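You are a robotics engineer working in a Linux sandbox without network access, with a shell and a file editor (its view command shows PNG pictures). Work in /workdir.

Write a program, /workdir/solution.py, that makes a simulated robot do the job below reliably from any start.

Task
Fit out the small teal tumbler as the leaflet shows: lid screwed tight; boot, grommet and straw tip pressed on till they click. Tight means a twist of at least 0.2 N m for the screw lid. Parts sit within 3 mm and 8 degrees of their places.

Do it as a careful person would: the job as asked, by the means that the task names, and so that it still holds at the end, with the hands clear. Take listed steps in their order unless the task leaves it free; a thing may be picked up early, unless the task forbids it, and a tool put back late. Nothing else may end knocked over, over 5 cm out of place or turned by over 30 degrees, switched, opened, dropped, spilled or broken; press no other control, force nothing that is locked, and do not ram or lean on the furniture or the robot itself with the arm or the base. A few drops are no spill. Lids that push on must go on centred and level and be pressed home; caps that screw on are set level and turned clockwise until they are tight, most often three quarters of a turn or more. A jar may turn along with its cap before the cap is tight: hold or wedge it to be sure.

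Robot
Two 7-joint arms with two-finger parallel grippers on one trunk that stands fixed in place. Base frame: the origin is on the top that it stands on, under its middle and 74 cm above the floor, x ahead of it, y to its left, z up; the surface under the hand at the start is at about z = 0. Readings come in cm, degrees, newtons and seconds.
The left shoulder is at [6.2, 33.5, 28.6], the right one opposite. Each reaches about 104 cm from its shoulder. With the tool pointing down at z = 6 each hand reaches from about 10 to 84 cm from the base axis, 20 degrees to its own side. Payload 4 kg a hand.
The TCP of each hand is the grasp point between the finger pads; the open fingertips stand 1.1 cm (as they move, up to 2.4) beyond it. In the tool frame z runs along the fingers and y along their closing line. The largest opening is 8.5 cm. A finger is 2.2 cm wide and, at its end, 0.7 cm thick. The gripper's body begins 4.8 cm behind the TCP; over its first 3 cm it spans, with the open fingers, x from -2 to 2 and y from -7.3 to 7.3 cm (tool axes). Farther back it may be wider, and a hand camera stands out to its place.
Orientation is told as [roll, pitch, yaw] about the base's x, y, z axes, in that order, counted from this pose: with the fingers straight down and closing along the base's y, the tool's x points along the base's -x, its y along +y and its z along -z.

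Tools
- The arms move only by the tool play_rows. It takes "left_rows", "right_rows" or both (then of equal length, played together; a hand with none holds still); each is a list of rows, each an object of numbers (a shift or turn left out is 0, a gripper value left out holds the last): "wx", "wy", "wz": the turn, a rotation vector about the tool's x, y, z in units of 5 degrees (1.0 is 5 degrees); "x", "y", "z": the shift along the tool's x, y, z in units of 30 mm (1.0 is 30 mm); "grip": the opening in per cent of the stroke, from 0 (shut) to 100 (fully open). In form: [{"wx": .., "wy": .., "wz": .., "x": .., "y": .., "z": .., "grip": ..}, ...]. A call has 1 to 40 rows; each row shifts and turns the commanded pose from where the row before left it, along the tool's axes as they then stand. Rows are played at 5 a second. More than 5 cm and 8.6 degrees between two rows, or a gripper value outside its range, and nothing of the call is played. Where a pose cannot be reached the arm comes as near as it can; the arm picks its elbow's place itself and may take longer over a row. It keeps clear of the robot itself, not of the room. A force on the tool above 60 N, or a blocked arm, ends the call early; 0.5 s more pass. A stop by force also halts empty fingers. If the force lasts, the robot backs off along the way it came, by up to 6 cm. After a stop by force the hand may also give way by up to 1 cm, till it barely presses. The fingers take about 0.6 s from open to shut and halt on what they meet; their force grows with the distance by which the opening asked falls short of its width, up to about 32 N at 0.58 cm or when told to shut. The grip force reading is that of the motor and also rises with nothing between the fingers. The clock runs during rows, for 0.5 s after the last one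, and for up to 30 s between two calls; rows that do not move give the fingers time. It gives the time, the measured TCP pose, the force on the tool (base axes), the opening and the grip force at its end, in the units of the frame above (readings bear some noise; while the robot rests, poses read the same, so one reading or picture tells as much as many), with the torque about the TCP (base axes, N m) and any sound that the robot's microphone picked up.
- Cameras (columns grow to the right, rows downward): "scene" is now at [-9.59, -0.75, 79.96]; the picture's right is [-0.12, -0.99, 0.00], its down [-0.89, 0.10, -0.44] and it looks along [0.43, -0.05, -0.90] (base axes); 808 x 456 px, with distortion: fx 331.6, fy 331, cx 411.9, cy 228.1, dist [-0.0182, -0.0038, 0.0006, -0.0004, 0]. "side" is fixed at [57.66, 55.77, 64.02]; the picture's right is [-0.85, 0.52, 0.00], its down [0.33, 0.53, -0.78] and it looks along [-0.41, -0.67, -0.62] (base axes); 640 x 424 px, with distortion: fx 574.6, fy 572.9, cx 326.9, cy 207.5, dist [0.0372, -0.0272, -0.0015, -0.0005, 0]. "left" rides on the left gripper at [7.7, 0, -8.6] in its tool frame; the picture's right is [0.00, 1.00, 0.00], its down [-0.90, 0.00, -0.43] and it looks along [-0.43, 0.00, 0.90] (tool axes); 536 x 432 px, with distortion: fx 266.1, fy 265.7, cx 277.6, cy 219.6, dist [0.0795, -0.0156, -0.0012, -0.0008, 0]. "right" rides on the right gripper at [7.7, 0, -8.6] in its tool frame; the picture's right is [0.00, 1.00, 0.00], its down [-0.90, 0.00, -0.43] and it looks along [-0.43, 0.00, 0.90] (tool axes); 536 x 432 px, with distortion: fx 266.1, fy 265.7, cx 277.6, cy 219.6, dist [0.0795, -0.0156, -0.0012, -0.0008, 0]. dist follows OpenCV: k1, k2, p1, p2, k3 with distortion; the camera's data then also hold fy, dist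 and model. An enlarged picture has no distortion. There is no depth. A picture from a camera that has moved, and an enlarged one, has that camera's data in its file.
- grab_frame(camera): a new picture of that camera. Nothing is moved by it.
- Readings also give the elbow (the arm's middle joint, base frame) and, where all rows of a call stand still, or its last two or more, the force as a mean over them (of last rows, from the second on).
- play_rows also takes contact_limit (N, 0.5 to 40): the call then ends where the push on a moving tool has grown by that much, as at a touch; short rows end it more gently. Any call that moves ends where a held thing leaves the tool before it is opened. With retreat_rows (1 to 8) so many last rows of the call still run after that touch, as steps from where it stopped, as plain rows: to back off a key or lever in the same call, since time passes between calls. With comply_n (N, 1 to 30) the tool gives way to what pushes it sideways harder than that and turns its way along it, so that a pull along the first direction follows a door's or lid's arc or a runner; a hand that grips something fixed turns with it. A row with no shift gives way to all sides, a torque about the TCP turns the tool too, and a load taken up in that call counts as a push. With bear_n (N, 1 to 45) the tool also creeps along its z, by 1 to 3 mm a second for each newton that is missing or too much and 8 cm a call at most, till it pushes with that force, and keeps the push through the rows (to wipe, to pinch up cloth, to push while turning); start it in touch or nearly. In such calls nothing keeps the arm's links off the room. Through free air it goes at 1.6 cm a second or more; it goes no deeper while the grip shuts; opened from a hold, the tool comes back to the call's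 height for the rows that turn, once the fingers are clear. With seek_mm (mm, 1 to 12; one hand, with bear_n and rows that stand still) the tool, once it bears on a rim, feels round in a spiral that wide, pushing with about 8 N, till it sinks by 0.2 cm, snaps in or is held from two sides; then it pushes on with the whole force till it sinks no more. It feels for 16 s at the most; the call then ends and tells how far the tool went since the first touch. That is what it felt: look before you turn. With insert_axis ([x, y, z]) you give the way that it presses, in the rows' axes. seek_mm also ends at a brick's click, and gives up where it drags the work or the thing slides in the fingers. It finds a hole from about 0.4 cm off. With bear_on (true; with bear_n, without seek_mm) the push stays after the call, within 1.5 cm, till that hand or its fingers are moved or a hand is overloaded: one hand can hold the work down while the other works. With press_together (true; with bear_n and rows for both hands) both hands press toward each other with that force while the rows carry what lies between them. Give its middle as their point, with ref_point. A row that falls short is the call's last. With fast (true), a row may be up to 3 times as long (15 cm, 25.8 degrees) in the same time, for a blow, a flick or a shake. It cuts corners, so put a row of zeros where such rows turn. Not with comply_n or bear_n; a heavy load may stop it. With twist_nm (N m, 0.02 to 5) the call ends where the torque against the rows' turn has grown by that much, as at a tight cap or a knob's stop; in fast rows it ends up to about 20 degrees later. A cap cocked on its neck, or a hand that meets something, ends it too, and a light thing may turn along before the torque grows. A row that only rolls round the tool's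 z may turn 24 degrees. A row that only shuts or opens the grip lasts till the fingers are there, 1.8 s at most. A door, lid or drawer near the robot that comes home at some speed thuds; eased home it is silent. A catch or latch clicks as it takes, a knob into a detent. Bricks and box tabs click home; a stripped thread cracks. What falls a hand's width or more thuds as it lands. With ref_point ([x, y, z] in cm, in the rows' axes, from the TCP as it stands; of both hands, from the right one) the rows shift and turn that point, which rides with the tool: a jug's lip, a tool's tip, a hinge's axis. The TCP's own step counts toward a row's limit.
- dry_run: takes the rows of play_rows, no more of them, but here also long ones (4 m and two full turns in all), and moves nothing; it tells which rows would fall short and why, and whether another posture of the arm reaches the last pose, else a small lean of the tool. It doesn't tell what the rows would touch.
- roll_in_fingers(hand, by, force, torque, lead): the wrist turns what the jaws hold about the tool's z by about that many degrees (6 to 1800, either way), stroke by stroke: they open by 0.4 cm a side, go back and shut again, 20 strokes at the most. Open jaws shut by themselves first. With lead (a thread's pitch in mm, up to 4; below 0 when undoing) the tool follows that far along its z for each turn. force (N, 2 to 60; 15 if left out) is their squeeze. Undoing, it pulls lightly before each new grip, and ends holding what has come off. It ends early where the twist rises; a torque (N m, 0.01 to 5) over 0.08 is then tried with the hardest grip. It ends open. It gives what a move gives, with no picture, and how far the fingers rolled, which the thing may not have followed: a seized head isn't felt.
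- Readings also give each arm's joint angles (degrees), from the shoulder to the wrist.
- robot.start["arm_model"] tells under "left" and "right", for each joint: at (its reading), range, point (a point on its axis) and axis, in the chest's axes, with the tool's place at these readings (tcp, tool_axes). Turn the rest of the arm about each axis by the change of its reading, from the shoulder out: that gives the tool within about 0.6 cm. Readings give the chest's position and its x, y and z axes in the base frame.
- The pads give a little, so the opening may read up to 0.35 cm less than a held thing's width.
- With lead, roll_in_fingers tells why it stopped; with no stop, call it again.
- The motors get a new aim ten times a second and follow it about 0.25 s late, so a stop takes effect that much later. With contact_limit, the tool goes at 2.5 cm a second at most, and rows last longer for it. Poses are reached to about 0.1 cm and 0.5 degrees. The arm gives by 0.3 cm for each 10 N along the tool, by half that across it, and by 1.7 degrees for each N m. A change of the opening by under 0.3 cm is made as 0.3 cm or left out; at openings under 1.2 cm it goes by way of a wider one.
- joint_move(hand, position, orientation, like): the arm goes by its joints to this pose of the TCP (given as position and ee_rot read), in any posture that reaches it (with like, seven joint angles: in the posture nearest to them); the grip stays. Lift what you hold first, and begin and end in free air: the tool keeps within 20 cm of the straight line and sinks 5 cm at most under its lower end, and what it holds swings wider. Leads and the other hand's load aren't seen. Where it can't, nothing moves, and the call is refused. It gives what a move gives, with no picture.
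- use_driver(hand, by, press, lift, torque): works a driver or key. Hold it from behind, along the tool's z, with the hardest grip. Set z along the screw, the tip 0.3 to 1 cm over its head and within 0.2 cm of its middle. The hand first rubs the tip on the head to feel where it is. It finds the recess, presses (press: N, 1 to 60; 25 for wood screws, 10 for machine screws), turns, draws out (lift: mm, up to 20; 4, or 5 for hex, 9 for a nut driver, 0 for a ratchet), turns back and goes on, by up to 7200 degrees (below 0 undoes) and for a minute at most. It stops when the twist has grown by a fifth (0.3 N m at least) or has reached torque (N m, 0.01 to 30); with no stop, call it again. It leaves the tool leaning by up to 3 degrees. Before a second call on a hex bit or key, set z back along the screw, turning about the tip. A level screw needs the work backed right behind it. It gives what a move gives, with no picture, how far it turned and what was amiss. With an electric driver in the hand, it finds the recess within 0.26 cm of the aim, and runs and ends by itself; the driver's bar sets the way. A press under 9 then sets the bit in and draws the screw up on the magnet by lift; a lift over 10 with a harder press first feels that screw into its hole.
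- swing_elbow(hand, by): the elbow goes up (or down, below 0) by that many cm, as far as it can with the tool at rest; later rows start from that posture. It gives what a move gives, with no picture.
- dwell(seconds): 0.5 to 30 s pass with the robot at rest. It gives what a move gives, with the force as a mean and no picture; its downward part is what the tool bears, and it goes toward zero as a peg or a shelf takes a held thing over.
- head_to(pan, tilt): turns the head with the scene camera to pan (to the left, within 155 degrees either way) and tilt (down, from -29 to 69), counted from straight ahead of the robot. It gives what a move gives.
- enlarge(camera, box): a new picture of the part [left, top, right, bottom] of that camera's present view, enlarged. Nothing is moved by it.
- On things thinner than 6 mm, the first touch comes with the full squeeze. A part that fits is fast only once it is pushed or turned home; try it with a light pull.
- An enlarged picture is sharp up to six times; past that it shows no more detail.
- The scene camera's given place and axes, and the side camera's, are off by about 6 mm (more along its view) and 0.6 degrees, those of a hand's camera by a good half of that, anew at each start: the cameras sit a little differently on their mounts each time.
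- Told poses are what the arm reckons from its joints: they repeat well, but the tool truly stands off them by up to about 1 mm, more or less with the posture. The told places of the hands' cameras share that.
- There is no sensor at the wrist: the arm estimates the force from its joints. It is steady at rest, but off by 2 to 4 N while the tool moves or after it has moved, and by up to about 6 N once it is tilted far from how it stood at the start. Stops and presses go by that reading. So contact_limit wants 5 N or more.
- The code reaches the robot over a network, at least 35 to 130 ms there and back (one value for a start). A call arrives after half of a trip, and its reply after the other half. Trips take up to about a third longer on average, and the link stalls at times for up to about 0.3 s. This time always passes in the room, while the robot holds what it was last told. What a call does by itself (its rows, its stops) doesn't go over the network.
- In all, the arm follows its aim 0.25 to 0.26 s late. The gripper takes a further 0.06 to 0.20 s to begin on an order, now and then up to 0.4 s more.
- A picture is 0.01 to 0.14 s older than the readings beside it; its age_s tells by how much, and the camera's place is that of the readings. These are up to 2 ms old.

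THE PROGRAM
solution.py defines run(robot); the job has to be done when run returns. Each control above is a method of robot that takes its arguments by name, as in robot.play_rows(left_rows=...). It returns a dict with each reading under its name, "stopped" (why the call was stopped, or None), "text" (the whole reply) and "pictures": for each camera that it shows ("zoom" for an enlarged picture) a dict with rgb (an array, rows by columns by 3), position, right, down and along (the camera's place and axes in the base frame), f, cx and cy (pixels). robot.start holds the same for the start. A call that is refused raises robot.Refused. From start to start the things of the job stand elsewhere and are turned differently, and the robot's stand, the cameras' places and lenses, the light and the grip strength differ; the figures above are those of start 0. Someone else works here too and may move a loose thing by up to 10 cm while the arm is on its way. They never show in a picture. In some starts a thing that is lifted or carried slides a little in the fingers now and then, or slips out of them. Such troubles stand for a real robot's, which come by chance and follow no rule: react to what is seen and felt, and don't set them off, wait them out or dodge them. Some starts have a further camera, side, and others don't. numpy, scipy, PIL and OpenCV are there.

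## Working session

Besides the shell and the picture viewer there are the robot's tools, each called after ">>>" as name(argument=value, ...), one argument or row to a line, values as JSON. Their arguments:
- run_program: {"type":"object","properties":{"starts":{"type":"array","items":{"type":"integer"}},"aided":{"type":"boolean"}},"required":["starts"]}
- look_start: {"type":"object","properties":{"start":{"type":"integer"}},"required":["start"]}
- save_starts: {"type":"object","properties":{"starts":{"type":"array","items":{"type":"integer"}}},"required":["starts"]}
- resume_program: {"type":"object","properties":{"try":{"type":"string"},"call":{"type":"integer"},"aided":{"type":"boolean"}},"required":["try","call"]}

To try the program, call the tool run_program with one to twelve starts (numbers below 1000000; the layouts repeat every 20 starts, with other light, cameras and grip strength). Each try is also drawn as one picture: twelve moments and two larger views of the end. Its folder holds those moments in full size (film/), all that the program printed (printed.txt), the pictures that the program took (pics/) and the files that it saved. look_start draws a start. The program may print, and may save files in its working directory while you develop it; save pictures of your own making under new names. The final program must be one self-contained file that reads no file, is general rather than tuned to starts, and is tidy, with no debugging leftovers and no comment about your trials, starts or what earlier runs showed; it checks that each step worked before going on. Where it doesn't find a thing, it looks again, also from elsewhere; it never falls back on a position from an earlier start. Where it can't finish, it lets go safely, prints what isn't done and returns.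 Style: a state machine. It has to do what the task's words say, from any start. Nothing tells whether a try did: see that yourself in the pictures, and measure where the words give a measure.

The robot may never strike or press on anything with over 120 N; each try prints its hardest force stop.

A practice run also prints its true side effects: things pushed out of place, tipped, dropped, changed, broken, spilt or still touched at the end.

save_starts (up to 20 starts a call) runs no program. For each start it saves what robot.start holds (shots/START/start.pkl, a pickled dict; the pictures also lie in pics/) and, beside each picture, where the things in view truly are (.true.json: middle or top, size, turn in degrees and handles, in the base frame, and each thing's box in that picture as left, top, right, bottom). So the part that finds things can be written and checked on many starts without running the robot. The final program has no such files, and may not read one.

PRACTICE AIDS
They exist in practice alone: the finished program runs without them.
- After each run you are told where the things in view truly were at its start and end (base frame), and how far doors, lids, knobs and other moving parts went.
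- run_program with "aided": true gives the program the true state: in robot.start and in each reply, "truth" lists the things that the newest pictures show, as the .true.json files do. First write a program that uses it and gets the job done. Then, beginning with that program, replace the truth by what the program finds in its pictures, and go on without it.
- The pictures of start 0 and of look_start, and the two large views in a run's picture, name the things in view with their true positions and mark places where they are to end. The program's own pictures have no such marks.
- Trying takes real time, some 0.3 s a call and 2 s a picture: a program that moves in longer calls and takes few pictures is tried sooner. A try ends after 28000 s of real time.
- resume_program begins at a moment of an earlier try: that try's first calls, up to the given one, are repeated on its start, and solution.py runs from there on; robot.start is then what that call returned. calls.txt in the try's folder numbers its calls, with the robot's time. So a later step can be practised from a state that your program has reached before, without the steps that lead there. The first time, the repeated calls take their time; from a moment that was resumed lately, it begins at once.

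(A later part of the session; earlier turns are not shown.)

```bash
cd /workdir; cat src/40_vision.py src/42_things.py
```

```text
# --------------------------------------------------------------------------- seeing

BINS = 12       # of the edges' directions
HUES = {'purple': (55., 0.06), 'teal': (148., 0.15), 'pink': (0., 0.12),        # hue, least saturation
        'yellow': (-80., 0.15), 'wood': (-58., 0.08)}


def tints(rgb):
    """The chroma (as complex numbers) and the brightness of a picture, on a log scale."""
    r, g, b = np.moveaxis(np.log(cv2.GaussianBlur(np.asarray(rgb, np.float32), (0, 0), 1.) + 12), -1, 0)
    return (r - g) / 1.414 + 1j * (2 * b - r - g) / 2.449, (r + g + b) / 3


def colour_cast(rgb):
    """The chroma of grey in a picture that shows mostly the table."""
    chroma, light = tints(rgb)
    chroma = chroma[light > np.percentile(light, 40)]
    return np.median(chroma.real) + 1j * np.median(chroma.imag)


def sector(normals):
    """The bins of edges with these normals."""
    return np.round(azimuth(normals) / 180 * BINS).astype(int) % BINS


def told_camera(picture):
    camera = shift(*picture['position'])
    camera[:3, :3] = np.column_stack([picture[axis] for axis in ('right', 'down', 'along')])
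    return camera


class View:
    """An enlarged picture with its camera's pose, its edges and its colours."""

    def __init__(self, picture, camera, cast=0., screens=()):
        self.rgb = np.asarray(picture['rgb'], np.float32)
        self.camera = camera
        self.focal, self.middle = picture['f'], np.array([picture['cx'], picture['cy']])
        self.size = np.array(self.rgb.shape[1::-1])
        self.screens = list(screens)        # bodies that stand in the way
        chroma, light = tints(self.rgb)
        self.chroma, self.light = chroma - cast, light - np.percentile(light, 80)
        self._find_edges()

    @property
    def eye(self):
        return self.camera[:3, 3]

    def _find_edges(self):
        smooth = cv2.GaussianBlur(np.log(self.rgb + 40), (0, 0), 1.2)
        gx, gy = (cv2.Sobel(smooth, -1, dx, 1 - dx) / 8 for dx in (1, 0))
        xx, yy, xy = (cv2.GaussianBlur((a * b).mean(2), (0, 0), 0.7)
                      for a, b in ((gx, gx), (gy, gy), (gx, gy)))
        strength = np.sqrt((xx + yy + np.hypot(xx - yy, 2 * xy)) / 2)
        angle = np.arctan2(2 * xy, xx - yy) / 2
        v, u = np.indices(angle.shape, np.float32)
        before, after = (cv2.remap(strength, u + k * np.cos(angle), v + k * np.sin(angle),
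                                   cv2.INTER_LINEAR, borderMode=cv2.BORDER_REPLICATE) for k in (-1, 1))
        crest = (strength >= before) & (strength > after)
        crest &= strength > max(3.2 * np.median(strength), 0.005)
        _, label, stats, _ = cv2.connectedComponentsWithStats(crest.astype(np.uint8))
        crest &= stats[label, cv2.CC_STAT_AREA] >= 10
        crest[:2, :2] = True
        offset = ((before - after) / np.minimum(before - 2 * strength + after, -1e-9) / 2)[crest].clip(-1, 1)
        across = np.column_stack([np.cos(angle[crest]), np.sin(angle[crest])])
        self.edge_pixels = np.column_stack([u[crest], v[crest]]) + offset[:, None] * across
        self.edge_tree = cKDTree(self._keys(self.edge_pixels, across))
        blank = np.ones((BINS,) + crest.shape, np.uint8)
        blank[:, crest] = np.abs(wrap(angle[crest] / np.pi * BINS - np.arange(BINS)[:, None], BINS)) > 1.1
        self.edge_distance = np.stack([cv2.distanceTransform(layer, cv2.DIST_L2, 3) for layer in blank])

    @staticmethod
    def _keys(pixels, across):
        double = 2 * np.arctan2(across[:, 1], across[:, 0])
        return np.column_stack([pixels, 4 * np.cos(double), 4 * np.sin(double)])

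    def project(self, points):
        local = (points - self.eye) @ self.camera[:3, :3]
        return self.middle + self.focal * local[..., :2] / np.maximum(local[..., 2:], 1e-3)

    def rays(self, pixels):
        slopes = (np.asarray(pixels, float) - self.middle) / self.focal
        return np.concatenate([slopes, np.ones_like(slopes[..., :1])], -1) @ self.camera[:3, :3].T

    def at_height(self, pixels, z):
        rays = self.rays(pixels)
        return self.eye + rays * (z - self.eye[2]) / rays[..., 2:]

    def scale(self, point):
        """Pixels for each cm at that point."""
        return self.focal / max((point - self.eye) @ self.camera[:3, 2], 1.)

    def inside(self, pixels):
        return np.all((pixels > 3) & (pixels < self.size - 4), -1)

    def likeness(self, colour):
        """How much each pixel looks like that colour, from 0 to 1."""
        if colour == 'dark':
            return np.clip(-self.light / 0.3, 0, 1)
        if colour == 'white':
            return np.clip(self.light / 0.3 + 2.4, 0, 1) * np.clip(3 - np.abs(self.chroma) / 0.06, 0, 1)
        hue, least = HUES[colour]
        chroma = self.chroma * np.exp(-1j * np.radians(hue))
        return np.clip((chroma.real - 1.4 * np.abs(chroma.imag)) / least, 0, 1)

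    def outline(self, bodies, spacing):
        """The edges that the bodies turn to the camera: points, pixels, the pixels' normals, weights."""
        rows = np.concatenate([body.outline(self.eye, spacing) for body in bodies])
        rows = rows[in_sight(rows[:, :3] + 0.02 * rows[:, 6:9], self.eye, bodies)]
        pixels = self.project(rows[:, :3])
        along = unit(self.project(rows[:, :3] + 0.01 * rows[:, 3:6]) - pixels)
        return rows[:, :3], pixels, along[:, ::-1] * [1, -1], rows[:, 9]

    def shows(self, points, screens):
        seen = self.inside(self.project(points))
        seen[seen] = in_sight(points[seen] + 0.05 * unit(self.eye - points[seen]), self.eye, self.screens + screens)
        return seen

    def flow(self, points, axes):
        """How the points' pixels move with a small shift and turn about the given axes."""
        lever = points - axes[:3, 3]
        moves = [np.broadcast_to(a, points.shape) for a in axes[:3, :3].T]
        moves += [np.cross(a, lever) for a in axes[:3, :3].T]
        here = self.project(points)
        return np.stack([(self.project(points + 1e-3 * m) - here) / 1e-3 for m in moves], -1)

    def lookup(self, image, pixels, *layer):
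        u, v = ((pixels[..., k] + 0.5).clip(0, self.size[k] - 1).astype(int) for k in (0, 1))
        return image[(*layer, v, u)]


class Fit:
    """Fits the pose of bodies (a list, or a list for each view) to the edges in some views.

    The pose may leave its first guess by shifts along, and turns about, the given axes;
    slack holds the likely size of each (three in cm, three in degrees)."""

    def __init__(self, bodies, guess, views, axes, slack, screens=()):
        self.bodies, self.guess, self.views, self.axes = bodies, guess, views, axes
        self.screens = list(screens)
        self.slack = np.maximum(np.r_[slack[:3], np.radians(slack[3:])], 1e-5)
        self.step = np.zeros(6)
        self.score = 0.         # the share of the visible outline that lies on edges
        self.shown = 0.         # the share of the outline that is visible
        self.support = 0        # how much of the pictures' edges it explains

    @property
    def pose(self):
        return self.axes @ nudge(self.step) @ inv(self.axes) @ self.guess

    def bodies_in(self, view):
        return moved(self.bodies[view] if isinstance(self.bodies, dict) else self.bodies, self.pose)

    def _outlines(self, spacing):
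        axes = self.axes @ shift(*self.step[:3])
        outlines, self.shown = [], 0.
        for view in self.views:
            outline = view.outline(self.bodies_in(view), spacing / view.scale(axes[:3, 3]))
            seen = view.shows(outline[0], self.screens)
            if seen.any():
                points, pixels, across, weight = (values[seen] for values in outline)
                rarity = (np.bincount(sector(across))[sector(across)] + 4.) ** -0.75    # short edges count, too
                outlines.append((view, pixels, across, weight * rarity / rarity.mean(), view.flow(points, axes)))
                self.shown = max(self.shown, seen.mean())
        return outlines

    def search(self, tries=3000):
        """Looks for the best pose anywhere within the slack, from coarse to fine."""
        chance = np.random.default_rng(0)
        outlines = self._outlines(7.)
        if not outlines:
            return self
        reach = np.sqrt(np.mean(np.concatenate([np.sum(o[4] ** 2, 1) for o in outlines]), 0))
        blur = np.clip(np.max(reach * self.slack) / 9, 2.5, 9.)
        steps = chance.uniform(-2, 2, (tries, 6)) * self.slack - self.step
        steps[0] = 0
        while True:
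            score = 0
            for view, pixels, across, weight, flow in outlines:
                some = np.argsort(chance.random(len(weight)) / weight)[:160]
                distance = view.lookup(view.edge_distance, pixels[some] + np.tensordot(steps, flow[some], (1, 2)),
                                       sector(across[some]))
                score = score + np.average(np.exp(-0.5 * (distance / blur) ** 2), 1, weight[some]) / len(outlines)
            score -= 0.004 * np.sum(((self.step + steps) / self.slack) ** 2, 1)
            best = steps[np.argsort(-score)[:40]]
            if blur < 1.3:
                self.step = self.step + best[0]
                return self
            spread = np.minimum(blur / np.maximum(reach, 1e-6), self.slack / 2)
            steps = np.concatenate([best, (best[:, None] + chance.normal(size=(40, 20, 6)) * spread).reshape(-1, 6)])
            blur *= 0.7

    def polish(self):
        """Draws the outline onto the nearest edges, and scores how much of it lies on one."""
        for tolerance in (3., 2., 1.2):
            outlines = self._outlines(5.)
            if not outlines:
                return self
            change = np.zeros(6)
            for _ in range(4):
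                normal, pull = np.diag(self.slack ** -2), -(self.step + change) / self.slack ** 2
                found = total = self.support = 0
                for view, pixels, across, weight, flow in outlines:
                    here = pixels + flow @ change
                    distance, index = view.edge_tree.query(view._keys(here, across))
                    miss = np.sum((view.edge_pixels[index] - here) * across, 1)
                    trust = weight * np.exp(-0.5 * (distance / (1.5 * tolerance)) ** 2 - 0.5 * (miss / tolerance) ** 2)
                    slope = np.einsum('ni,nij->nj', across, flow)
                    normal += slope.T @ (slope * trust[:, None]) / 4
                    pull += slope.T @ (miss * trust) / 4
                    met = (distance < 3) & (np.abs(miss) < 1.8)
                    found, total = found + weight @ met, total + weight.sum()
                    self.support += len(np.unique(view.edge_pixels[index[met]] // 5 @ [1, 1000]))
                change += np.linalg.solve(normal, pull)
            self.step = self.step + change
        self.score = found / (total + 5)
        return self


# --------------------------------------------------------------------------- the things of the job

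BOARD_TOP = 1.8


class Thing:
    """Something to look for, in a frame whose z points up when it stands as it should.

    colour is that of the first body. rests lists the ways it may lie, as (tilt, roll). It looks the
    same after a turn of period degrees about z; None means that it is round."""

    def __init__(self, name, colour, bodies, solids, rests=((0, 0),), period=None, stand=None):
        self.name, self.colour, self.bodies, self.shell = name, colour, bodies, solids
        self.rests, self.period = rests, period
        self.stand = stand              # its height when it sits in its holder on a board
        self.hull = np.concatenate([body.outline(eye, 0.3)[:, :3] for body in bodies for eye in 99 * np.eye(3)])
        self.centre = (self.hull.min(0) + self.hull.max(0)) / 2
        self.radius = norm(self.hull - self.centre, axis=1).max()
        self.skin = bodies[0].skin(self.radius / 12 if colour == 'dark' else min(self.radius / 6, 0.4))
        self.pose = None

    def middle(self, pose=None):
        return carry(self.pose if pose is None else pose, self.centre[None])[0]

    def heights(self, pose):
        return carry(pose, self.hull)[:, 2]

    def solids(self):
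        return moved(self.shell, self.pose)

    def figure(self):
        return moved(self.bodies, self.pose)

    def attitudes(self, rests, step=14.):
        """Its orientations in those rests, turned every way about the vertical."""
        for tilt, roll in rests:
            sweep = 360 * abs(np.sin(np.radians(tilt))) if self.period is None else 360
            span = self.period if self.period and tilt % 180 == 0 else 360
            for heading in np.linspace(0, span, max(1, round(sweep * span / 360 / step)), endpoint=False):
                yield turn('z', heading) @ turn('y', tilt) @ turn('z', roll)


def figures(things):
    return [body for thing in things for body in thing.figure()]


class Grasp:
    """Ways to take a part across its axis.

    The fingertips go reach cm past the axis point at the given height, or past a point that lies ahead
    of it along the pads, or aside from it along the closing line. The tool comes down the axis, or leans
    by one of the tilts about its closing line. With the tilts among fits, it can put the part in its place."""

    def __init__(self, width, height, reach, tilts, fits=(), spins=range(0, 360, 15), ahead=0., aside=0.,
                 margin=1.6, cost=0.):
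        self.width, self.opening, self.by_wall = width, min(width + margin, STROKE), aside > 0
        choices = spins, sorted({sign * tilt for tilt in tilts for sign in (1, -1)}), sorted({-ahead, 0., ahead})
        spin_angle, tilt, ahead = (values.ravel() for values in np.meshgrid(*choices))
        self.tools = (turn('z', spin_angle) @ shift(0, aside, height) @ turn('y', tilt) @ HANG
                      @ shift(ahead, 0, reach - fingertip(width)))
        self.fits = np.isin(np.abs(tilt), fits)
        self.costs = cost + self.fits * (tilt / 25) ** 2 + 3 * np.abs(ahead)


class Part(Thing):
    """A thing that goes onto the tumbler, with its origin at the height seat."""

    def __init__(self, *description, seat, grasps, click=None, slant=0., reversible=False, soft=False, **more):
        super().__init__(*description, **more)
        self.seat, self.grasps = seat, grasps
        self.click = click              # for a push fit: the radius at which to press on its top
        self.slant = slant              # at which it is hooked over the neck
        self.reversible = reversible    # may it go on either way up?
        self.soft = soft                # does it squash in the grip?
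        self.top = self.hull[:, 2].max()
        self.flip = shift(z=self.top) @ turn('x', 180)
        self.foot = np.zeros(3)         # the point of the table under its lower end, when last known
        self.fitted = False
        self.balls = np.concatenate([cover(solid) for solid in self.shell])

    def ways_up(self):
        """The changes of its frame that leave it looking the same and fit to go on."""
        return [np.eye(4)] + [self.flip] * self.reversible

    def in_holder(self):
        level = self.stand and abs(self.pose[2, 2]) > 0.98
        return bool(level) and abs(self.middle()[2] - self.centre[2] - self.stand) < 0.4


def cover(solid):
    """Balls that roughly fill a cylinder."""
    radius, half = solid.half
    size = min(radius, half)
    ring = spin(np.tile([radius - size, 0.], (10, 1)), np.arange(10) * np.pi / 5)[:10 if radius > half else 1]
    levels = np.linspace(size - half, half - size, int((half - size) / size * 1.5) + 1 + (half > size))
    centres = carry(solid.pose, np.concatenate([ring + level * UP for level in levels]))
    return np.column_stack([centres, np.full(len(centres), size)])


def lying(*tilts):
    return [(tilt, 0) for tilt in tilts]


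def make_parts():
    """The parts in the leaflet's order."""
    across_ring = (-30, -15, 0, 15, 30, 150, 165, 180, 195, 210)
    across_petals = range(0, 360, 60)
    petal = Lathe((0, .09), (.47, .09), (.62, .24), (.62, .86), (.47, 1.01), (0, 1.01))
    petals = [petal.moved(turn('z', angle) @ shift(1.32)) for angle in across_petals]
    return [
        Part('boot', 'purple',
             [Lathe((0, 0), (3.15, 0), (3.27, .12), (3.27, 2.55), (3.07, 2.55), (2.95, 2.43), (2.95, .4), (0, .4))],
             [rod(3.25, 0, 2.6)], rests=lying(0, 180, 25, 90), seat=0., soft=True,
             grasps=[Grasp(6.4, 1.5, .6, (0, 20, 180), fits=(0, 20)), Grasp(6.4, 1.3, .6, (90,), cost=1)]),
        Part('tumbler', 'teal',
             [Lathe((0, 0), (2.7, 0), (2.9, .2), (2.9, 10.6), (0, 10.6)),
              Lathe((2.25, 10.6), (2.56, 10.6), (2.56, 12.58), (2.44, 12.7), (2.25, 12.7))],
             [rod(2.88, 0, 10.7), rod(2.58, 10.7, 12.7)], rests=lying(90, 0, 180), seat=.4, click=2.4,
             grasps=[Grasp(5.15, 11.7, .8, (0,), fits=(0,), margin=2.2), Grasp(5.7, 1.2, .8, (180,), margin=2.)]
             + [Grasp(5.7, height, reach, (70, 90, 110), cost=abs(height - 6) / 2 + (1 - reach))
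                for height in (3, 4.5, 6, 7.5) for reach in (1., .5)]),
        Part('handle', 'purple',
             [Lathe((2.74, 0), (3.12, 0), (3.12, .68), (2.64, .68), (2.64, .1))]
             + tube(.39, (3.1, 0, .34), (4.8, 0, .34), (5.47, 0, -.3), (5.47, 0, -4.15), (4.69, 0, -5.75)),
             [rod(3.12, 0, .65), rod(.4, -5.9, .7, 5.4), rod(.7, -.05, .7, 4.1)],
             rests=[(180, 0), (-37, 0), (90, 60), (90, -60)], period=360, stand=8.6, seat=11.1, slant=8.,
             grasps=[Grasp(6.2, .33, .65, (0, 20, 40, 160, 180), fits=(0, 20), spins=across_ring, margin=1.5),
                     Grasp(6.2, .33, .15, range(0, 181, 15), margin=1.3, cost=1),
                     Grasp(.7, .33, .15, (0, 20, 40, 140, 160, 180), aside=2.8, cost=4)]),
        Part('seal', 'white',
             [Lathe((1.79, 0), (2., 0), (2.15, .15), (2.15, .62), (2.59, .62), (2.59, .85), (1.79, .85))],
             [rod(2.58, 0, .85)], rests=lying(0, 180, 25, 155), stand=2.52, seat=12.5,
             grasps=[Grasp(1.1, .6, .22, (0, 15, 30), fits=(0, 15), aside=2., margin=1.4),
                     Grasp(1.1, .45, .25, (150, 165, 180), aside=2., margin=1.4)]),
        Part('lid', 'purple',
             [Lathe((2.62, 0), (2.98, 0), (2.98, 1.78), (2.86, 1.9), (.81, 1.9), (.71, 1.8), (.71, 1.5), (2.62, 1.5))],
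             [rod(2.95, 0, 1.9)], rests=lying(0, 30, 180, 150, 90), seat=11.9,
             grasps=[Grasp(5.85, 1.1, .5, (0, 15, 30, 60, 90, 120, 150, 180), fits=(0, 15, 30)),
                     Grasp(5.85, 1.3, .2, (0, 15, 30), fits=(0, 15, 30), cost=1)]),
        Part('grommet', 'white',
             [Lathe((.43, 0), (.54, 0), (.64, .1), (.64, .61), (1.1, .61), (1.1, 1.43), (1., 1.53), (.63, 1.53),
                    (.43, 1.33))],
             [rod(1.08, .6, 1.53), rod(.63, 0, .6)], rests=lying(0, 51, 180, 90, 130), stand=1.2, seat=13.2,
             click=.85, soft=True,
             grasps=[Grasp(2.1, 1.1, .3, (0, 15), fits=(0, 15), ahead=.45, margin=1.4),
                     Grasp(2.1, 1.1, .1, (0, 15, 30), fits=(0, 15, 30), ahead=.45, margin=1.2, cost=.7),
                     Grasp(1.25, .3, .25, (150, 165, 180), ahead=.4, margin=1.4),
                     Grasp(2.1, 1.05, .35, range(45, 181, 15), ahead=.55, margin=1.2, cost=1)]),
        Part('straw', 'pink',
             [Lathe((.29, 0), (.33, 0), (.4, .07), (.4, 17.73), (.33, 17.8), (.29, 17.8))],
             [rod(.4, 0, 17.8)], rests=lying(90, 78), stand=.2, seat=1.2,
             grasps=[Grasp(.8, 16.3, .9, (0,), fits=(0,), margin=1.8), Grasp(.8, 1.5, .9, (180,), margin=1.8)]
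             + [Grasp(.8, height, .25, (70, 90, 110), cost=abs(height - 11) / 6) for height in (2, 5, 8, 11, 13)]),
        Part('daisy', 'white',
             petals + [Lathe((.57, 0), (.84, 0), (.9, .06), (.9, 1.04), (.84, 1.1), (.57, 1.1), (.45, .98), (.45, .12))],
             [rod(1.85, 0, 1.1)], rests=[(0, 0), (30, 0), (30, 30), (90, 30)], period=60, stand=2.6, seat=14.7,
             reversible=True, soft=True,
             grasps=[Grasp(3.5, .55, .6, (0, 20), fits=(0, 20), spins=across_petals),
                     Grasp(3.5, .55, .35, (0, 20, 45, 90), fits=(0, 20), spins=across_petals, cost=.7)]),
        Part('tip', 'yellow',
             [Lathe((.42, 0), (.65, 0), (.65, 1.), (.52, 2.62), (.27, 2.62), (.27, 1.), (.42, 1.))],
             [rod(.65, 0, 2.62)], rests=lying(0, 90, 180), stand=2.6, seat=18., click=0., soft=True,
             grasps=[Grasp(1.27, 1.3, .5, (0, 20), fits=(0, 20)),
                     Grasp(1.2, 1.8, .25, (0,), fits=(0,), cost=1),
                     Grasp(1.3, .1, .45, (90,)), Grasp(1.3, .5, .3, (120, 135, 160, 180)),
                     Grasp(1.25, 1.2, .3, range(45, 136, 15), ahead=.6, margin=1.2, cost=2)]),
    ]


def make_fixtures():
    """The things that stay where they are: two boards, the handle's post and the leaflet."""
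    boards = [Thing('board', 'dark', [Block(width / 2, 11., BOARD_TOP / 2).moved(shift(z=BOARD_TOP / 2))],
                    [Solid(shift(z=BOARD_TOP / 2), (width / 2, 11., BOARD_TOP / 2))], period=180)
              for width in (19., 18.)]
    post = Thing('post', 'wood', [drum(2.9, 0, 6.8), drum(2.3, 6.8, 7.3)], [rod(2.9, 0, 7.3)])
    sheet = turn('y', 32.) @ shift(z=15.5)
    leaflet = Thing('leaflet', 'white', [Block(14.85, 21., .1).moved(sheet @ shift(z=.8) @ turn('y', -90))],
                    [Solid(sheet @ shift(5.), (5., 21., 15.5))], period=360)
    return boards, post, leaflet
```

```bash
cd /workdir; cat src/44_find.py src/46_room.py
```

```text
# --------------------------------------------------------------------------- finding

def slide(view, thing, poses, allowed):
    """Slides the thing's outline, in each of the poses, over the view.

    allowed(points, pose) tells where its middle may be. Yields scores with the best poses."""
    likeness = view.likeness(thing.colour)
    size = thing.radius * view.scale(view.at_height(view.size / 2, BOARD_TOP))
    blur = np.clip(0.06 * size, 1.5, 7.)
    stride, border = int(blur + 0.5), int(1.6 * size) + 1
    layers = np.concatenate([np.maximum(0, 1 - view.edge_distance / (3 * blur)), likeness[None]], dtype=np.float32)
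    layers = np.pad(layers, ((0, 0), (border, border), (border, border)))
    strides = np.array([1, layers.shape[2]])
    likely = (cv2.blur(likeness, (border, border)) > 0.02) & (view.edge_distance.min(0) < 0.8 * size)
    pixels = stride * np.argwhere(likely[::stride, ::stride])[:, ::-1]
    cells = (pixels // (0.15 * view.focal)) @ [1, 1000]
    sample = thing.skin[::len(thing.skin) // 60 + 1]

    def gather(anchors, offsets, layer):
        offsets = np.clip(np.round(offsets), -border, border).astype(int) + border
        return layers.ravel()[(anchors @ strides)[:, None] + offsets @ strides + layer * layers[0].size]

    for pose in poses:
        centre = thing.middle(pose)
        spots = view.at_height(pixels, centre[2])
        free = allowed(spots, pose)
        for cell in np.unique(cells[free]):
            here = np.flatnonzero(free & (cells == cell))
            middle = spots[here].mean(0)
            placed = shift(*middle - centre) @ pose
            bodies, origin = moved(thing.bodies, placed), view.project(middle)
            _, outline, across, weight = view.outline(bodies, thing.radius / 5)
            some = slice(None, None, len(outline) // 50 + 1)
            edges = gather(pixels[here], outline[some] - origin, sector(across[some]))
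            skin = carry(placed, sample)
            tint = gather(pixels[here], view.project(skin[in_sight(skin, view.eye, bodies)]) - origin, BINS)
            score = edges @ weight[some] / weight[some].sum() * (0.4 + 0.6 * tint.sum(1) / max(tint.shape[1], 1))
            yield score.max(), shift(*spots[here[np.argmax(score)]] - centre) @ pose


def colouring(view, thing, pose, screens):
    """The share of the thing's visible surface that has its colour."""
    skin = carry(pose, thing.skin)
    skin = skin[view.shows(skin, moved(thing.bodies, pose) + screens)]
    return view.lookup(view.likeness(thing.colour), view.project(skin)).sum() / max(len(skin), 1)


def refit(thing, pose, views, slack, screens=(), tries=1000, enough=0.6):
    """Fits a thing near the pose, with slack in the base's axes.

    The fit's merit tells how well it matches; it is lower unless enough of the thing shows."""
    axes = shift(*thing.middle(pose))
    fit = Fit(thing.bodies, pose, views, axes, slack, screens).search(tries).polish()
    tint = np.mean([colouring(view, thing, fit.pose, fit.screens) for view in views])
    fit.merit = fit.score * (0.5 + 0.5 * tint) * min(1., fit.shown / enough)
    return fit


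def find(thing, views, poses, allowed, slacks, screens=(), count=4):
    """The best few fits of a thing in the views, best first."""
    guesses = [(score, pose, view) for view in views for score, pose in slide(view, thing, poses, allowed)]
    kept = []
    for _, pose, view in sorted(guesses, key=lambda guess: -guess[0]):
        if len(kept) < count and not any(alike(thing, pose, other) for other, _ in kept):
            kept.append((pose, view))
    fits = [refit(thing, pose, [view], slack, screens) for pose, view in kept for slack in slacks]
    return sorted(fits, key=lambda fit: -fit.merit * fit.support ** 0.5)


def aim_bow(handle, pose, view, screens):
    """The handle's pose, turned about its ring to where the view shows its bow; None if it shows none."""
    bow, screens = handle.bodies[1:], screens + moved(handle.bodies[:1], pose)
    skin, purple = np.concatenate([body.skin(0.3) for body in bow]), view.likeness('purple')

    def tint(turned):
        points = carry(turned, skin)
        points = points[view.shows(points, screens + moved(bow, turned))]
        return view.lookup(purple, view.project(points)).sum() / (len(points) + 15)

    poses = sorted(pose @ turn('z', np.arange(0., 360., 6.)), key=tint)[-14:]
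    fits = [Fit(bow, turned, [view], pose, (.03, .03, .03, .5, .5, 3.), screens).search(200).polish()
            for turned in poses]
    best = max(fits, key=lambda fit: fit.score * tint(fit.pose) * min(fit.shown, 0.5))
    return best.pose if best.score * tint(best.pose) > 0.2 and best.shown > 0.2 else None


def alike(thing, a, b):
    apart = thing.middle(a) - thing.middle(b)
    close = norm(apart) < max(1.5, thing.radius / 2) and abs(apart[2]) < 1.2
    turned = thing.period and abs(wrap(azimuth((inv(a) @ b)[:3, 0]), thing.period)) > 35
    return close and between(a[:3, 2], b[:3, 2]) < 22 and not turned


# --------------------------------------------------------------------------- what is where

ROUGH = (.5, .5, .3, 8., 8., 8.)        # slack of a fit after a search, ...
LEVEL = (.4, .4, .3, .4, .4, 8.)        # ... of one whose thing lies level, ...
MOUNT = (.6, .6, 1.5, .4, .4, .4)       # ... and of the scene camera on its mount


class Room:
    """All that the robot knows of the table."""

    def __init__(self):
        self.parts = make_parts()
        self.named = {part.name: part for part in self.parts}
        self.boards, self.post, self.leaflet = make_fixtures()
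        self.fixtures = self.boards + [self.post, self.leaflet]
        self.holders = {}               # pegs and rails, by the part that was seen on them
        self.mistakes = {}              # by the part: places where a closer look showed nothing
        self.placed = None              # a part on the tumbler that is not yet found to sit right

    def known(self, but=()):
        return [thing for thing in self.fixtures + self.parts if thing.pose is not None and thing not in but]

    def fitted(self):
        return [part for part in self.parts if part.fitted]

    def stack(self):
        return [part for part in self.parts if part.fitted or part is self.placed]

    def solids(self, but=()):
        bounds = [Solid(shift(0, 72, 50), (100, 10, 50)), Solid(shift(76, 0, 50), (10, 100, 50))]
        if self.leaflet.pose is None:
            bounds.append(Solid(shift(z=9), (100, 100, 9)))
        holders = [solid for part, solid in self.holders.items() if part not in but]
        return bounds + holders + [solid for thing in self.known(but) for solid in thing.solids()]

    def screens(self, but=()):
        return figures(thing for thing in self.known(but) if thing is not self.leaflet)

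    @staticmethod
    def trunk(side=None):
        """The robot's own stand, head post and shoulders, without the shoulder on that side."""
        return ([Solid(shift(-1, 0, 6), (9, 3, 6)), rod(5, 0, 6),
                 rod(2.5, 0, 72).moved(shift(z=11) @ turn('y', -11))]
                + [rod(6, 0, 35, 6, 33 * sign) for name, sign in SIDES.items() if name != side])

    def off_boards(self, points):
        """How far the points lie outside the boards, seen from above; below 0 over one."""
        flat = [Solid(board.pose, (*board.shell[0].half[:2], 999)) for board in self.boards]
        return np.min([solid.distance(points) for solid in flat], 0)

    def on_table(self, points):
        """Which points lie within the arms' range and not under the leaflet."""
        sheet = (points - self.leaflet.pose[:3, 3]) @ self.leaflet.pose[:3, :3]
        hidden = (sheet[:, 0] > -1.5) & (np.abs(sheet[:, 1]) < 25)
        return (points[:, 0] > 6) & (points[:, 0] < 58) & (np.abs(points[:, 1]) < 52) & ~hidden

    # ---- the furniture

    def fixtures_stand(self, view):
        """Is the furniture known, and does the scene camera show the boards where they were?"""
        if any(thing.pose is None for thing in self.fixtures):
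            return False
        self.register(view, shift(30), (.6, .6, 0, 0, 0, .3))
        return all(refit(board, board.pose, [view], (.5, .5, .1, .3, .3, 1.5), self.screens([board])).score > 0.4
                   for board in self.boards)

    def find_fixtures(self, view):
        """Looks for the boards, the post and the leaflet in a view of the whole table."""
        def in_range(points, pose):
            return (points[:, 0] > 8) & (points[:, 0] < 80) & (np.abs(points[:, 1]) < 52)

        def clear_of_boards(points, pose):
            taken = [board.pose[:2, 3] for board in self.boards if board.pose is not None]
            return in_range(points, pose) & np.all([norm(points[:, :2] - at, axis=1) > 16 for at in taken], 0)

        for least in (0.3, 0.4):
            for thing in self.fixtures:
                thing.pose = None
            for board in self.boards:
                self._place(board, view, list(board.attitudes(board.rests, 8.)), clear_of_boards, least)
            self.register(view, view.camera, MOUNT)
        self._place(self.leaflet, view, turn('z', np.arange(-36., 37., 6.)), in_range, 0.4)
        self._place(self.post, view, [shift(z=BOARD_TOP)], lambda points, pose: self.off_boards(points) < 0, 0.15)
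        self.register(view, view.camera, MOUNT)

    def _place(self, thing, view, poses, allowed, least):
        fits = find(thing, [view], poses, allowed, [(1., 1., .1, .3, .3, 5.)], count=3)
        if not fits or fits[0].merit < least:
            raise Trouble(f'the {thing.name} is not in sight')
        thing.pose = upright(fits[0].pose, poses[0][2, 3])

    def register(self, view, axes, slack):
        """Corrects the scene camera's place by the things whose places are known."""
        fit = Fit(self.screens(), np.eye(4), [view], axes, slack).search().polish()
        view.camera = inv(fit.pose) @ view.camera

    def review(self, view, centre, but):
        """Corrects the places of the things around a point by a hand camera's view."""
        for thing in self.known(but + self.stack()):
            if min(solid.distance(centre) for solid in thing.solids()) < 12:
                fit = refit(thing, thing.pose, [view], (.9, .9, .02, .1, .1, 1.5), self.screens([thing]))
                if fit.score > 0.55 and fit.shown > 0.2:
                    change = fit.pose @ inv(thing.pose)
                    thing.pose = fit.pose
                    if thing in self.holders:
                        self.holders[thing] = self.holders[thing].moved(change)

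    def crowding(self, points, radius, but):
        """How unfit places on the table are for a thing that needs that much room; 0 is good."""
        gaps = [solid.distance(points + height * UP) - wanted for solid in self.solids(but) + self.trunk()
                for height, wanted in ((1.5, radius), (8., radius + 4))]
        gaps += [norm(points - part.middle(), axis=-1) - radius - 8 for part in self.known(but + self.fixtures)
                 if part.heights(part.pose).min() < 0.6]
        return np.maximum(0, -np.min(gaps, 0))

    def free_spot(self, radius, but, near=(26., 0.)):
        """The place on the table, near the given one, with most room for a thing."""
        points = np.array([(x, y, 0.) for x in range(17, 42) for y in range(-30, 31)])
        return points[np.argmin(self.crowding(points, radius, but) + norm(points[:, :2] - near, axis=1) / 15)]

    # ---- the tumbler with what is on it

    def cup(self, parts):
        """The parts up to the grommet as one thing."""
        parts = parts[1:2] + parts[:1] + parts[2:6]
        pose = shift(*self.named['boot'].pose[:3, 3])
        cup = Thing('tumbler', parts[0].colour, moved(figures(parts), inv(pose)), [],
                    period=360 if self.named['handle'] in parts else None)
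        cup.pose = pose
        return cup

    def move_cup(self, change):
        for part in self.stack():
            part.pose = change @ part.pose

    def cup_shift(self, view, screens, slack):
        """How far from its known place a hand camera shows the tumbler, going by its round parts."""
        round_parts = [part for part in self.fitted()[:6] if part.period is None]
        cup = self.cup(round_parts)
        axes = shift(*cup.pose[:2, 3], min(cup.heights(cup.pose).max(), 14.))
        screens = screens + figures(part for part in self.fitted() if part not in round_parts)
        fit = Fit(cup.bodies, cup.pose, [view], axes, (slack, slack, .01, .03, .03, 0.), screens).search().polish()
        if fit.score < 0.38 and fit.shown > 0.2:
            raise Trouble('the tumbler is not where it was')
        return shift(*fit.step[:2] * (fit.score > 0.45))

    def find_cup(self, views):
        """Looks for the tumbler anywhere in the views. Tells whether it is there."""
        cup = self.cup(self.stack())
        fits = find(cup, views, self.resting(cup, cup.rests), lambda points, pose: self.may_lie(cup, points, pose),
                    [LEVEL], self.screens(self.parts), count=6)
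        if not fits or fits[0].merit < 0.3:
            return False
        level = BOARD_TOP * (self.off_boards(fits[0].pose[:3, 3]) < 0)
        self.move_cup(upright(fits[0].pose, level) @ inv(cup.pose))
        return True

    def look_on_cup(self, part, view):
        """The part's pose on the tumbler: where it is thought to be, or any way up on the top; else None."""
        least, screens = 0.52 if part.name in ('seal', 'lid') else 0.35, self.screens([part])   # these resemble the neck
        close, loose = (refit(part, part.pose, [view], slack, screens, 2000, 0.25)
                        for slack in ((.03, .03, .3, .5, .5, 10.), (.4, .4, .4, 8., 8., 10.)))
        fit = loose if loose.merit > close.merit + 0.1 else close
        if fit.merit > least + 0.12:
            return fit.pose
        x, y, base = self.named['boot'].pose[:3, 3]
        top = max(other.heights(other.pose).max() for other in self.fitted()[:6])
        poses = [shift(z=base + part.seat + 0.4) @ pose for pose in part.attitudes(lying(0, 20))]
        poses += [shift(z=top - 0.4 - part.heights(pose).min()) @ pose for pose in part.attitudes(part.rests)]
        wide = find(part, [view], poses, lambda points, pose: norm(points[:, :2] - (x, y), axis=1) < 4,
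                    [ROUGH], screens, count=8)
        if wide and wide[0].merit > max(fit.merit + 0.15, 0.55):
            return wide[0].pose
        return fit.pose if fit.merit > least else None

    # ---- the loose parts

    def may_lie(self, thing, points, pose):
        """At which points the thing may be, at the height of that pose."""
        off = self.off_boards(points)
        return self.on_table(points) & (off < 1.5 if thing.heights(pose).min() > 0.1 else off > -1.5)

    def resting(self, part, rests):
        """The part's poses, at the origin, on the table, on a board and in its holder."""
        poses = [shift(z=part.stand) @ pose for pose in part.attitudes(lying(0))] if part.stand else []
        for pose in part.attitudes(rests):
            poses += [shift(z=level - part.heights(pose).min()) @ pose for level in (0, BOARD_TOP)]
        return poses

    def look_for(self, part, views, rests, near=None, count=4):
        """The best fit of a loose part, if any; near limits the search to (point, distance)."""
        def allowed(points, pose):
            free = self.may_lie(part, points, pose)
            if near:
                return free & (norm(points[:, :2] - near[0][:2], axis=1) < near[1])
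            for other in self.known(self.fixtures + [part]):
                if other.colour == part.colour:
                    free &= norm(points - other.middle(), axis=1) > min(part.radius, other.radius)
            for place in self.mistakes.get(part, ()):
                free &= norm(points[:, :2] - place[:2], axis=1) > 2
            return free

        screens = self.screens([part])
        fits = find(part, views, self.resting(part, rests), allowed, [LEVEL, ROUGH], screens, count)
        if near and fits:
            unmoved = refit(part, shift(*near[0] - part.middle()) @ part.pose, views, LEVEL, screens)
            if unmoved.merit > fits[0].merit and unmoved.support > 0.8 * fits[0].support:
                fits = [unmoved]
        if fits and part.name == 'handle':
            pose = aim_bow(part, fits[0].pose, fits[0].views[0], screens)
            if pose is not None:
                return refit(part, pose, fits[0].views, (.1, .1, .1, 1., 1., 1.), screens)
        return fits[0] if fits else None

    def survey(self, views, parts):
        """Looks for these parts on the whole table: first as they usually lie, then any way up.

        A part that does not show is taken to be hidden where it was last seen."""
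        last_seen = {part: part.pose for part in parts}
        for part in parts:
            part.pose = None
        for count, least in ((1, 0.55), (None, 0.3)):
            fits = {part: self.look_for(part, views, part.rests[:count], count=3) for part in parts if part.pose is None}
            for part in sorted((p for p in fits if fits[p]), key=lambda p: -fits[p].merit):
                middle = part.middle(fits[part].pose)
                if any(other.colour == part.colour and norm(other.middle() - middle) < 2.5 for other in self.known()):
                    fits[part] = self.look_for(part, views, part.rests[:count], count=3)
                if fits[part] and fits[part].merit > least:
                    self.note(part, self.settled(part, fits[part]))
        for part in parts:
            part.pose = last_seen[part] if part.pose is None else part.pose

    def settled(self, part, fit):
        """The pose, along the fit's line of sight, in which the part best rests on something."""
        middle = part.middle(fit.pose)
        pose, sight = levelled(fit.pose, middle, 6.), middle - fit.views[0].eye
        off, on_end = self.off_boards(middle), abs(pose[2, 2]) > 0.999
        levels = {BOARD_TOP: off < 1.5, 0.: off > -min(part.radius, 1.5)}
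        if on_end and part.stand:
            levels = {**(levels if (0, 0) in part.rests else {}), part.stand: off < 0}
        choices = [(fit.merit - 0.08, fit.pose)]
        for level in (level for level, possible in levels.items() if possible):
            rise = level - part.heights(pose).min()
            rested = refit(part, shift(*sight * rise / sight[2]) @ pose, fit.views, at_rest(pose, .15), fit.screens, 500)
            choices.append((rested.merit + 0.08 * (level == part.stand), rested.pose))
        return max(choices, key=lambda choice: choice[0])[1]

    def note(self, part, pose):
        """Keeps a loose part's pose, and the holder that it shows to be there."""
        if part.name == 'straw':        # its ends look alike
            pose = min(pose, pose @ part.flip, key=lambda pose: norm(pose[:3, 3] - part.foot))
        if part.period is None:
            pose = frame(pose[:3, 3], pose[:3, 2], (1e-3, 0, 1))
        part.pose, part.foot = pose, pose[:3, 3] * (1, 1, 0)
        if part.in_holder() and BOARD_TOP < part.stand < 4:
            self.holders[part] = rod(min(part.radius, 2.), 0, part.stand + 0.8, *pose[:2, 3])


def levelled(pose, pivot, limit=4.):
    """The pose, set exactly on end or on its side if it nearly is."""
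    error = wrap(between(pose[:3, 2], UP), 90.)
    correction = np.radians(error) * unit(np.cross(pose[:3, 2], UP)) * (abs(error) < limit)
    return nudge(np.r_[pivot, correction]) @ shift(*-pivot) @ pose


def at_rest(pose, play):
    """The slack of a fit whose thing rests at the pose's height."""
    tilt = 0.03 if abs(wrap(between(pose[:3, 2], UP), 90.)) < 0.5 else 2.
    return play, play, 0.01, tilt, tilt, 2.


def upright(pose, height):
    """The level pose at that height that is nearest to the given one."""
    return shift(*pose[:2, 3], height) @ turn('z', azimuth(pose[:3, 0]))
```

```bash
cd /workdir; cat src/50_arm.py
```

```text
# --------------------------------------------------------------------------- moving

class Link:
    """The robot, with its newest readings."""

    def __init__(self, robot):
        self.robot = robot
        self.readings = dict(robot.start)
        self.clicks = 0

    def call(self, control, **arguments):
        try:
            reply = getattr(self.robot, control)(**arguments)
        except self.robot.Refused as refusal:
            raise Trouble(f'{control} was refused: {refusal}') from None
        self.readings.update(reply)
        self.clicks += any('heard' in line and ('snap' in line or 'click' in line)
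                           for line in reply['text'].splitlines())
        return reply


class Camera:
    """One of the robot's cameras, with its colour cast and the error of its mount."""

    def __init__(self, link, name):
        self.link, self.name = link, name
        picture = link.call('grab_frame', camera=name)['pictures'][name]
        self.focal, self.middle = picture['f'], np.array([picture['cx'], picture['cy']])
        self.size = np.array(np.shape(picture['rgb'])[1::-1]) - 1
        self.cast = colour_cast(picture['rgb'])
        self.first_place = told_camera(picture)
        self.error = np.eye(4)

    def look(self, place, points, zoom, screens=()):
        """A view that holds the points, enlarged by zoom at most, from the camera's present place."""
        local = carry(inv(place), np.asarray(points, float))
        pixels = np.clip(self.middle + self.focal * local[:, :2] / np.maximum(local[:, 2:], 1.), 0, self.size)
        low, high = pixels.min(0), pixels.max(0)
        span = self.size * np.clip(np.max((high - low) / self.size), 1 / zoom, 1)
        corner = np.clip((low + high - span) / 2, 0, self.size - span)
        box = [int(value) for value in (*corner, *corner + span)]
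        picture = self.link.call('enlarge', camera=self.name, box=box)['pictures']['zoom']
        return View(picture, told_camera(picture) @ self.error, self.cast, screens)


def around(points, margin):
    """The points with a margin on every side."""
    return (np.reshape(points, (-1, 1, 3)) + margin * np.r_[np.eye(3), -np.eye(3)]).reshape(-1, 3)


class Arm:
    """One arm: its readings, what it carries, and the moves it can make."""

    def __init__(self, link, side, room):
        self.link, self.side, self.room = link, side, room
        self.other = None
        self.aim = self.pose            # the commanded pose
        self.part = None                # what the fingers hold ...
        self.hold = None                # ... its pose in the tool frame ...
        self.grasp = None               # ... and how it was taken
        self.camera = self.mount = None
        self.chance = np.random.default_rng(1)
        self.whim = 0.                  # how much chance has a say in the choice of a posture

    def reading(self, name):
        return np.array(self.link.readings[f'{self.side}_{name}'])

    @property
    def pose(self):
        pose = shift(*self.reading('position'))
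        pose[:3, :3] = Rotation.from_euler('xyz', self.reading('ee_rot'), degrees=True).as_matrix()
        return pose @ HANG

    @property
    def joints(self):
        return wrap(self.reading('joint angles'))

    @property
    def opening(self):
        return float(self.reading('opening'))

    # ---- looking

    def calibrate(self):
        """Finds how the hand camera truly sits, from the finger pads at three openings."""
        self.camera = Camera(self.link, self.side)
        self.mount = inv(self.pose) @ self.camera.first_place
        pads = {}
        for opening in (1.5, 5., STROKE):
            edges = pad_edges(self.grip(opening)).moved(self.pose)
            corners = around(carry(edges.pose, edges.starts), 0.9)
            pads[self.camera.look(self.pose @ self.mount, corners, 3.)] = [edges]
        camera = next(iter(pads)).camera
        fit = Fit(pads, np.eye(4), list(pads), camera, (.3, .3, .35, .3, .3, .3)).search().polish().polish()
        if fit.score > 0.6:
            self.camera.error = inv(camera) @ inv(fit.pose) @ camera

    def fingers(self):
        return moved(finger_blocks(self.opening), self.pose)

    def look(self, points, zoom=3.):
        return self.camera.look(self.pose @ self.mount, points, zoom, self.fingers() + self.other.fingers())

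    def load(self):
        """The held part's bodies as they are now."""
        squash = np.diag([1., min(1., self.opening / self.grasp.width) if self.part.soft else 1., 1., 1.])
        return moved(self.part.bodies, self.pose @ squash @ self.hold)

    def holds(self):
        """Do the fingers feel the part between them?"""
        least = self.grasp.width * (0.5 if self.part.soft else 0.7) - 0.1
        return least < self.opening < self.grasp.width + 0.55

    def see_hold(self, view, play=(.15, .08, .01)):
        """Measures how the part sits in the fingers: nearly as before, unless it is seen to have slid."""
        axes = self.pose @ shift(z=fingertip(self.opening) - 0.6)
        fit = Fit(self.load(), np.eye(4), [view], axes, (*play, 1., 1., 2.)).search().polish()
        for swing in (0, 25, -25, 50, -50):
            swung = axes @ turn('y', swing) @ inv(axes)
            slid = Fit(self.load(), swung, [view], axes, (.6, .15, .7, 5., 12., 8.)).search().polish()
            if slid.score > fit.score + (0.15 if swing else 0.08) and slid.support > 0.6 * fit.support:
                fit = slid
            if fit.score > 0.65:
                break
        if fit.score < 0.4:
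            raise Trouble(f'the {self.part.name} is not seen in the fingers')
        self.hold = inv(self.pose) @ fit.pose @ self.pose @ self.hold

    def load_points(self):
        return around(carry(self.pose @ self.hold, self.part.hull), 0.8)

    # ---- planning

    def tool_balls(self, opening=None):
        """The hand with its load, or the empty hand at the given opening."""
        if opening is not None:
            return hand_balls(opening)
        balls = hand_balls(self.opening)
        if self.part:
            balls = np.concatenate([balls, place_balls(self.hold, self.part.balls)])
        return balls

    def body_balls(self):
        return np.concatenate([place_balls(self.pose, self.tool_balls()),
                               link_balls(self.side, self.joints)])

    def link_gap(self, joints, solids):
        return gap_to_solids(link_balls(self.side, joints), solids + self.room.trunk(self.side))

    def postures(self, poses, solids):
        """For each run of tool poses (n x m x 4 x 4): the best joints at its first pose, and
        the cost of going through it with that swing of the elbow."""
        joints = inverse(self.side, poses[:, :, None], SWINGS)
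        cost = strain(joints).max(1) + ((SWINGS - 20) / 60) ** 2
        cost[np.abs(np.diff(joints, axis=1)).max((1, 3), initial=0) > 100] = np.inf
        cost += np.maximum(0, 4 - self.link_gap(joints, solids).min(1)) ** 4 / 16
        cost += self.whim * self.chance.random(cost.shape[:1] + (1,))
        best = np.argmin(cost, 1)
        rows = np.arange(len(poses))
        return joints[rows, 0, best], cost[rows, best]

    def gaps(self, joints, solids):
        """How far the arm and its load keep from everything, in each posture."""
        tool = place_balls(forward(self.side, joints)[2], self.tool_balls())
        whole = np.concatenate([tool, link_balls(self.side, joints)], -2)
        return np.min([gap_to_solids(tool, solids + self.room.trunk()),
                       self.link_gap(joints, solids),
                       gap_to_balls(whole, self.other.body_balls()) - 1.], 0)

    def waypoints(self, start, goal):
        """Postures that may lie on the way: off both ends, between them, at rest, and some by chance."""
        def nearby(joints, by, back=0.):
            choice = inverse(self.side, shift(*by) @ forward(self.side, joints)[2] @ shift(z=-back), SWINGS)
            return choice[np.argmin(np.abs(choice - joints).sum(1) + strain(choice))]

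        ends = [nearby(joints, up * UP, back) for joints in (start, goal)
                for up, back in ((3, 0), (7, 0), (12, 0), (18, 0), (25, 0), (0, 3), (0, 7), (6, 6))]
        middles = [nearby(start + (goal - start) * t, up * UP) for t in (0.3, 0.5, 0.7) for up in (5, 12, 20)]
        chances = [nearby(start + (goal - start) * t, self.chance.uniform((-30, -15, -5), (8, 15, 25)))
                   for t in np.linspace(0, 1, 40)]
        chances += [middles[4] + self.chance.normal(0, spread, 7) for spread in range(10, 50)]
        postures = np.array(ends + middles + [self.rest_joints()] + chances)
        tips = forward(self.side, postures)[2][:, :3, 3]
        return postures[np.isfinite(strain(postures)) & (tips[:, 0] > 10) & (tips[:, 2] < 75)]

    def route(self, goal):
        """Postures that lead to the goal by the shortest way with room to spare."""
        solids = self.room.solids()
        nodes = np.concatenate([[self.joints, goal], self.waypoints(self.joints, goal)])
        gaps = self.gaps(nodes, solids)
        tips = forward(self.side, nodes)[2][:, :3, 3]
        lengths = 10 + norm(tips[:, None] - tips, axis=-1) + np.abs(nodes[:, None] - nodes).max(-1) / 4

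        @functools.cache
        def spare(a, b):
            """The largest margin, growing from the gaps at both ends, that a straight way keeps."""
            way = np.linspace(nodes[a], nodes[b], int(np.abs(nodes[b] - nodes[a]).max() / 2.5) + 2)
            from_ends = norm(forward(self.side, way)[2][:, None, :3, 3] - tips[:2], axis=-1)
            gap = self.gaps(way, solids)
            return np.maximum(gap, 20 * np.max((gap[:, None] - gaps[:2] + 0.3) / (from_ends + 1e-3), 1)).min()

        for margin in (3., 2., 1.) if gaps[1] > -1 else ():
            usable = gaps >= np.minimum(margin, gaps[:2].min() - 0.3)
            graph = lengths * usable * usable[:, None]
            for _ in range(120):
                previous = dijkstra(graph, indices=1, return_predecessors=True)[1]
                if previous[0] < 0:
                    break
                stops = [0]
                while stops[-1] != 1:
                    stops.append(previous[stops[-1]])
                blocked = [leg for leg in zip(stops, stops[1:]) if spare(*sorted(leg)) < margin]
                if not blocked:
                    return list(nodes[stops[1:]])
                for a, b in blocked:
                    graph[a, b] = graph[b, a] = 0
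        raise Trouble(f'the {self.side} arm finds no free way')

    def rest_joints(self):
        tool = shift(34, 45 * SIDES[self.side], 47) @ turn('z', 180) @ HANG
        return inverse(self.side, tool, np.array(10.))

    # ---- acting

    def travel(self, joints, pose=None):
        """Goes by the joints to a posture in free air; pose is the tool's exact pose there."""
        stops = [self.joints] + self.route(joints)
        way = [a + (b - a) * t for a, b in zip(stops, stops[1:])
               for t in np.linspace(0, 1, int(np.abs(b - a).max() / 45) + 2)[1:]]
        for index, posture in enumerate(way):
            last = index == len(way) - 1 and pose is not None
            self.aim = pose if last else forward(self.side, posture)[2]
            with warnings.catch_warnings():
                warnings.simplefilter('ignore')
                angles = Rotation.from_matrix((self.aim @ HANG)[:3, :3]).as_euler('xyz', degrees=True)
            reply = self.link.call('joint_move', hand=self.side, position=self.aim[:3, 3].tolist(),
                                   orientation=angles.tolist(), like=posture.tolist())
            if reply['stopped']:
                self.aim = self.pose
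                raise Trouble(f'the {self.side} arm was stopped: {reply["stopped"]}')

    def rest(self):
        if norm(self.pose[:3, 3] - forward(self.side, self.rest_joints())[2][:3, 3]) > 3:
            self.travel(self.rest_joints())

    def play(self, rows, **options):
        return self.link.call('play_rows', **{f'{self.side}_rows': rows}, **options)

    def glide(self, goal, step=2.5, angle=7., **options):
        """Moves the tool in a straight line. Returns the last reply."""
        change = inv(self.aim) @ goal
        twist = Rotation.from_matrix(change[:3, :3]).as_rotvec()
        count = int(max(norm(change[:3, 3]) / step,
                        np.degrees(norm(twist)) / angle)) + 1
        rows = []
        for k in range(count):
            along = Rotation.from_rotvec(-twist * k / count).apply(change[:3, 3]) / count / 3
            values = np.concatenate([along, np.degrees(twist) / count / 5])
            rows.append(dict(zip(('x', 'y', 'z', 'wx', 'wy', 'wz'), values.tolist())))
        rows.append({'x': 0.})
        for first in range(0, len(rows), 40):
            reply = self.play(rows[first:first + 40], **options)
            if reply['stopped'] or 'out of reach' in reply['text']:
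                self.aim = self.pose
                return reply
        self.aim = goal
        return reply

    def grip(self, opening):
        """Opens or shuts the fingers. Returns the opening that they come to."""
        self.play([{'grip': float(np.clip(opening / STROKE * 100, 0, 100))}])
        return self.opening

    def feel(self, goal, step, limit=6.):
        """Moves toward the goal till something holds the tool up twice over. Tells whether it did."""
        while True:
            before = self.pose[:3, 3]
            if not self.glide(goal, step=step, contact_limit=limit)['stopped']:
                return False
            if norm(self.pose[:3, 3] - before) < 0.12:
                return True

    def move(self, goal, **options):
        """Like glide, but the goal has to be reached."""
        reply = self.glide(goal, **options)
        if norm(self.pose[:3, 3] - goal[:3, 3]) > 0.6:
            raise Trouble(f'the {self.side} hand fell short: {reply["stopped"] or "out of reach"}')

    def poise(self, goal, point):
        """Comes down on a goal so that a point of the tool is truly over its aim.

        Returns the shift by which the aims have to lie aside for that."""
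        aside = np.zeros(2)
        for height in (0.5, 0.25, 0.):
            self.move(shift(*aside, height) @ goal)
            aside += 0.7 * (carry(goal, point[None]) - carry(self.pose, point[None]))[0, :2]
        return shift(*aside)

    def take(self, part, grasp, hold):
        """Shuts the fingers on a part."""
        self.part, self.grasp, self.hold = part, grasp, hold
        self.grip(0)
        if not self.holds():
            self.let_go()
            raise Trouble(f'the fingers missed the {part.name}')

    def let_go(self):
        if self.grasp.by_wall:          # a pad wedges in a ring unless it slides along the wall
            self.grip(self.opening + 0.5)
            self.glide(shift(z=-0.55) @ self.aim, step=0.2, contact_limit=12)
        self.part = None
        self.grip(self.grasp.opening)

    def back_off(self, distance):
        """Draws the hand back along its fingers."""
        self.glide(self.aim @ shift(z=-distance), step=1.5)

    def retreat(self):
        """Draws the hand, with what it holds, into free air."""
        for _ in range(8):
            balls = place_balls(self.pose, self.tool_balls())
            if min(gap_to_solids(balls, self.room.solids()), gap_to_balls(balls, self.other.body_balls())) > 1.5:
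                return
            way = UP if self.part else -self.pose[:3, 2]
            self.feel(shift(*2.5 * way) @ self.pose, 0.5, 12.)
```

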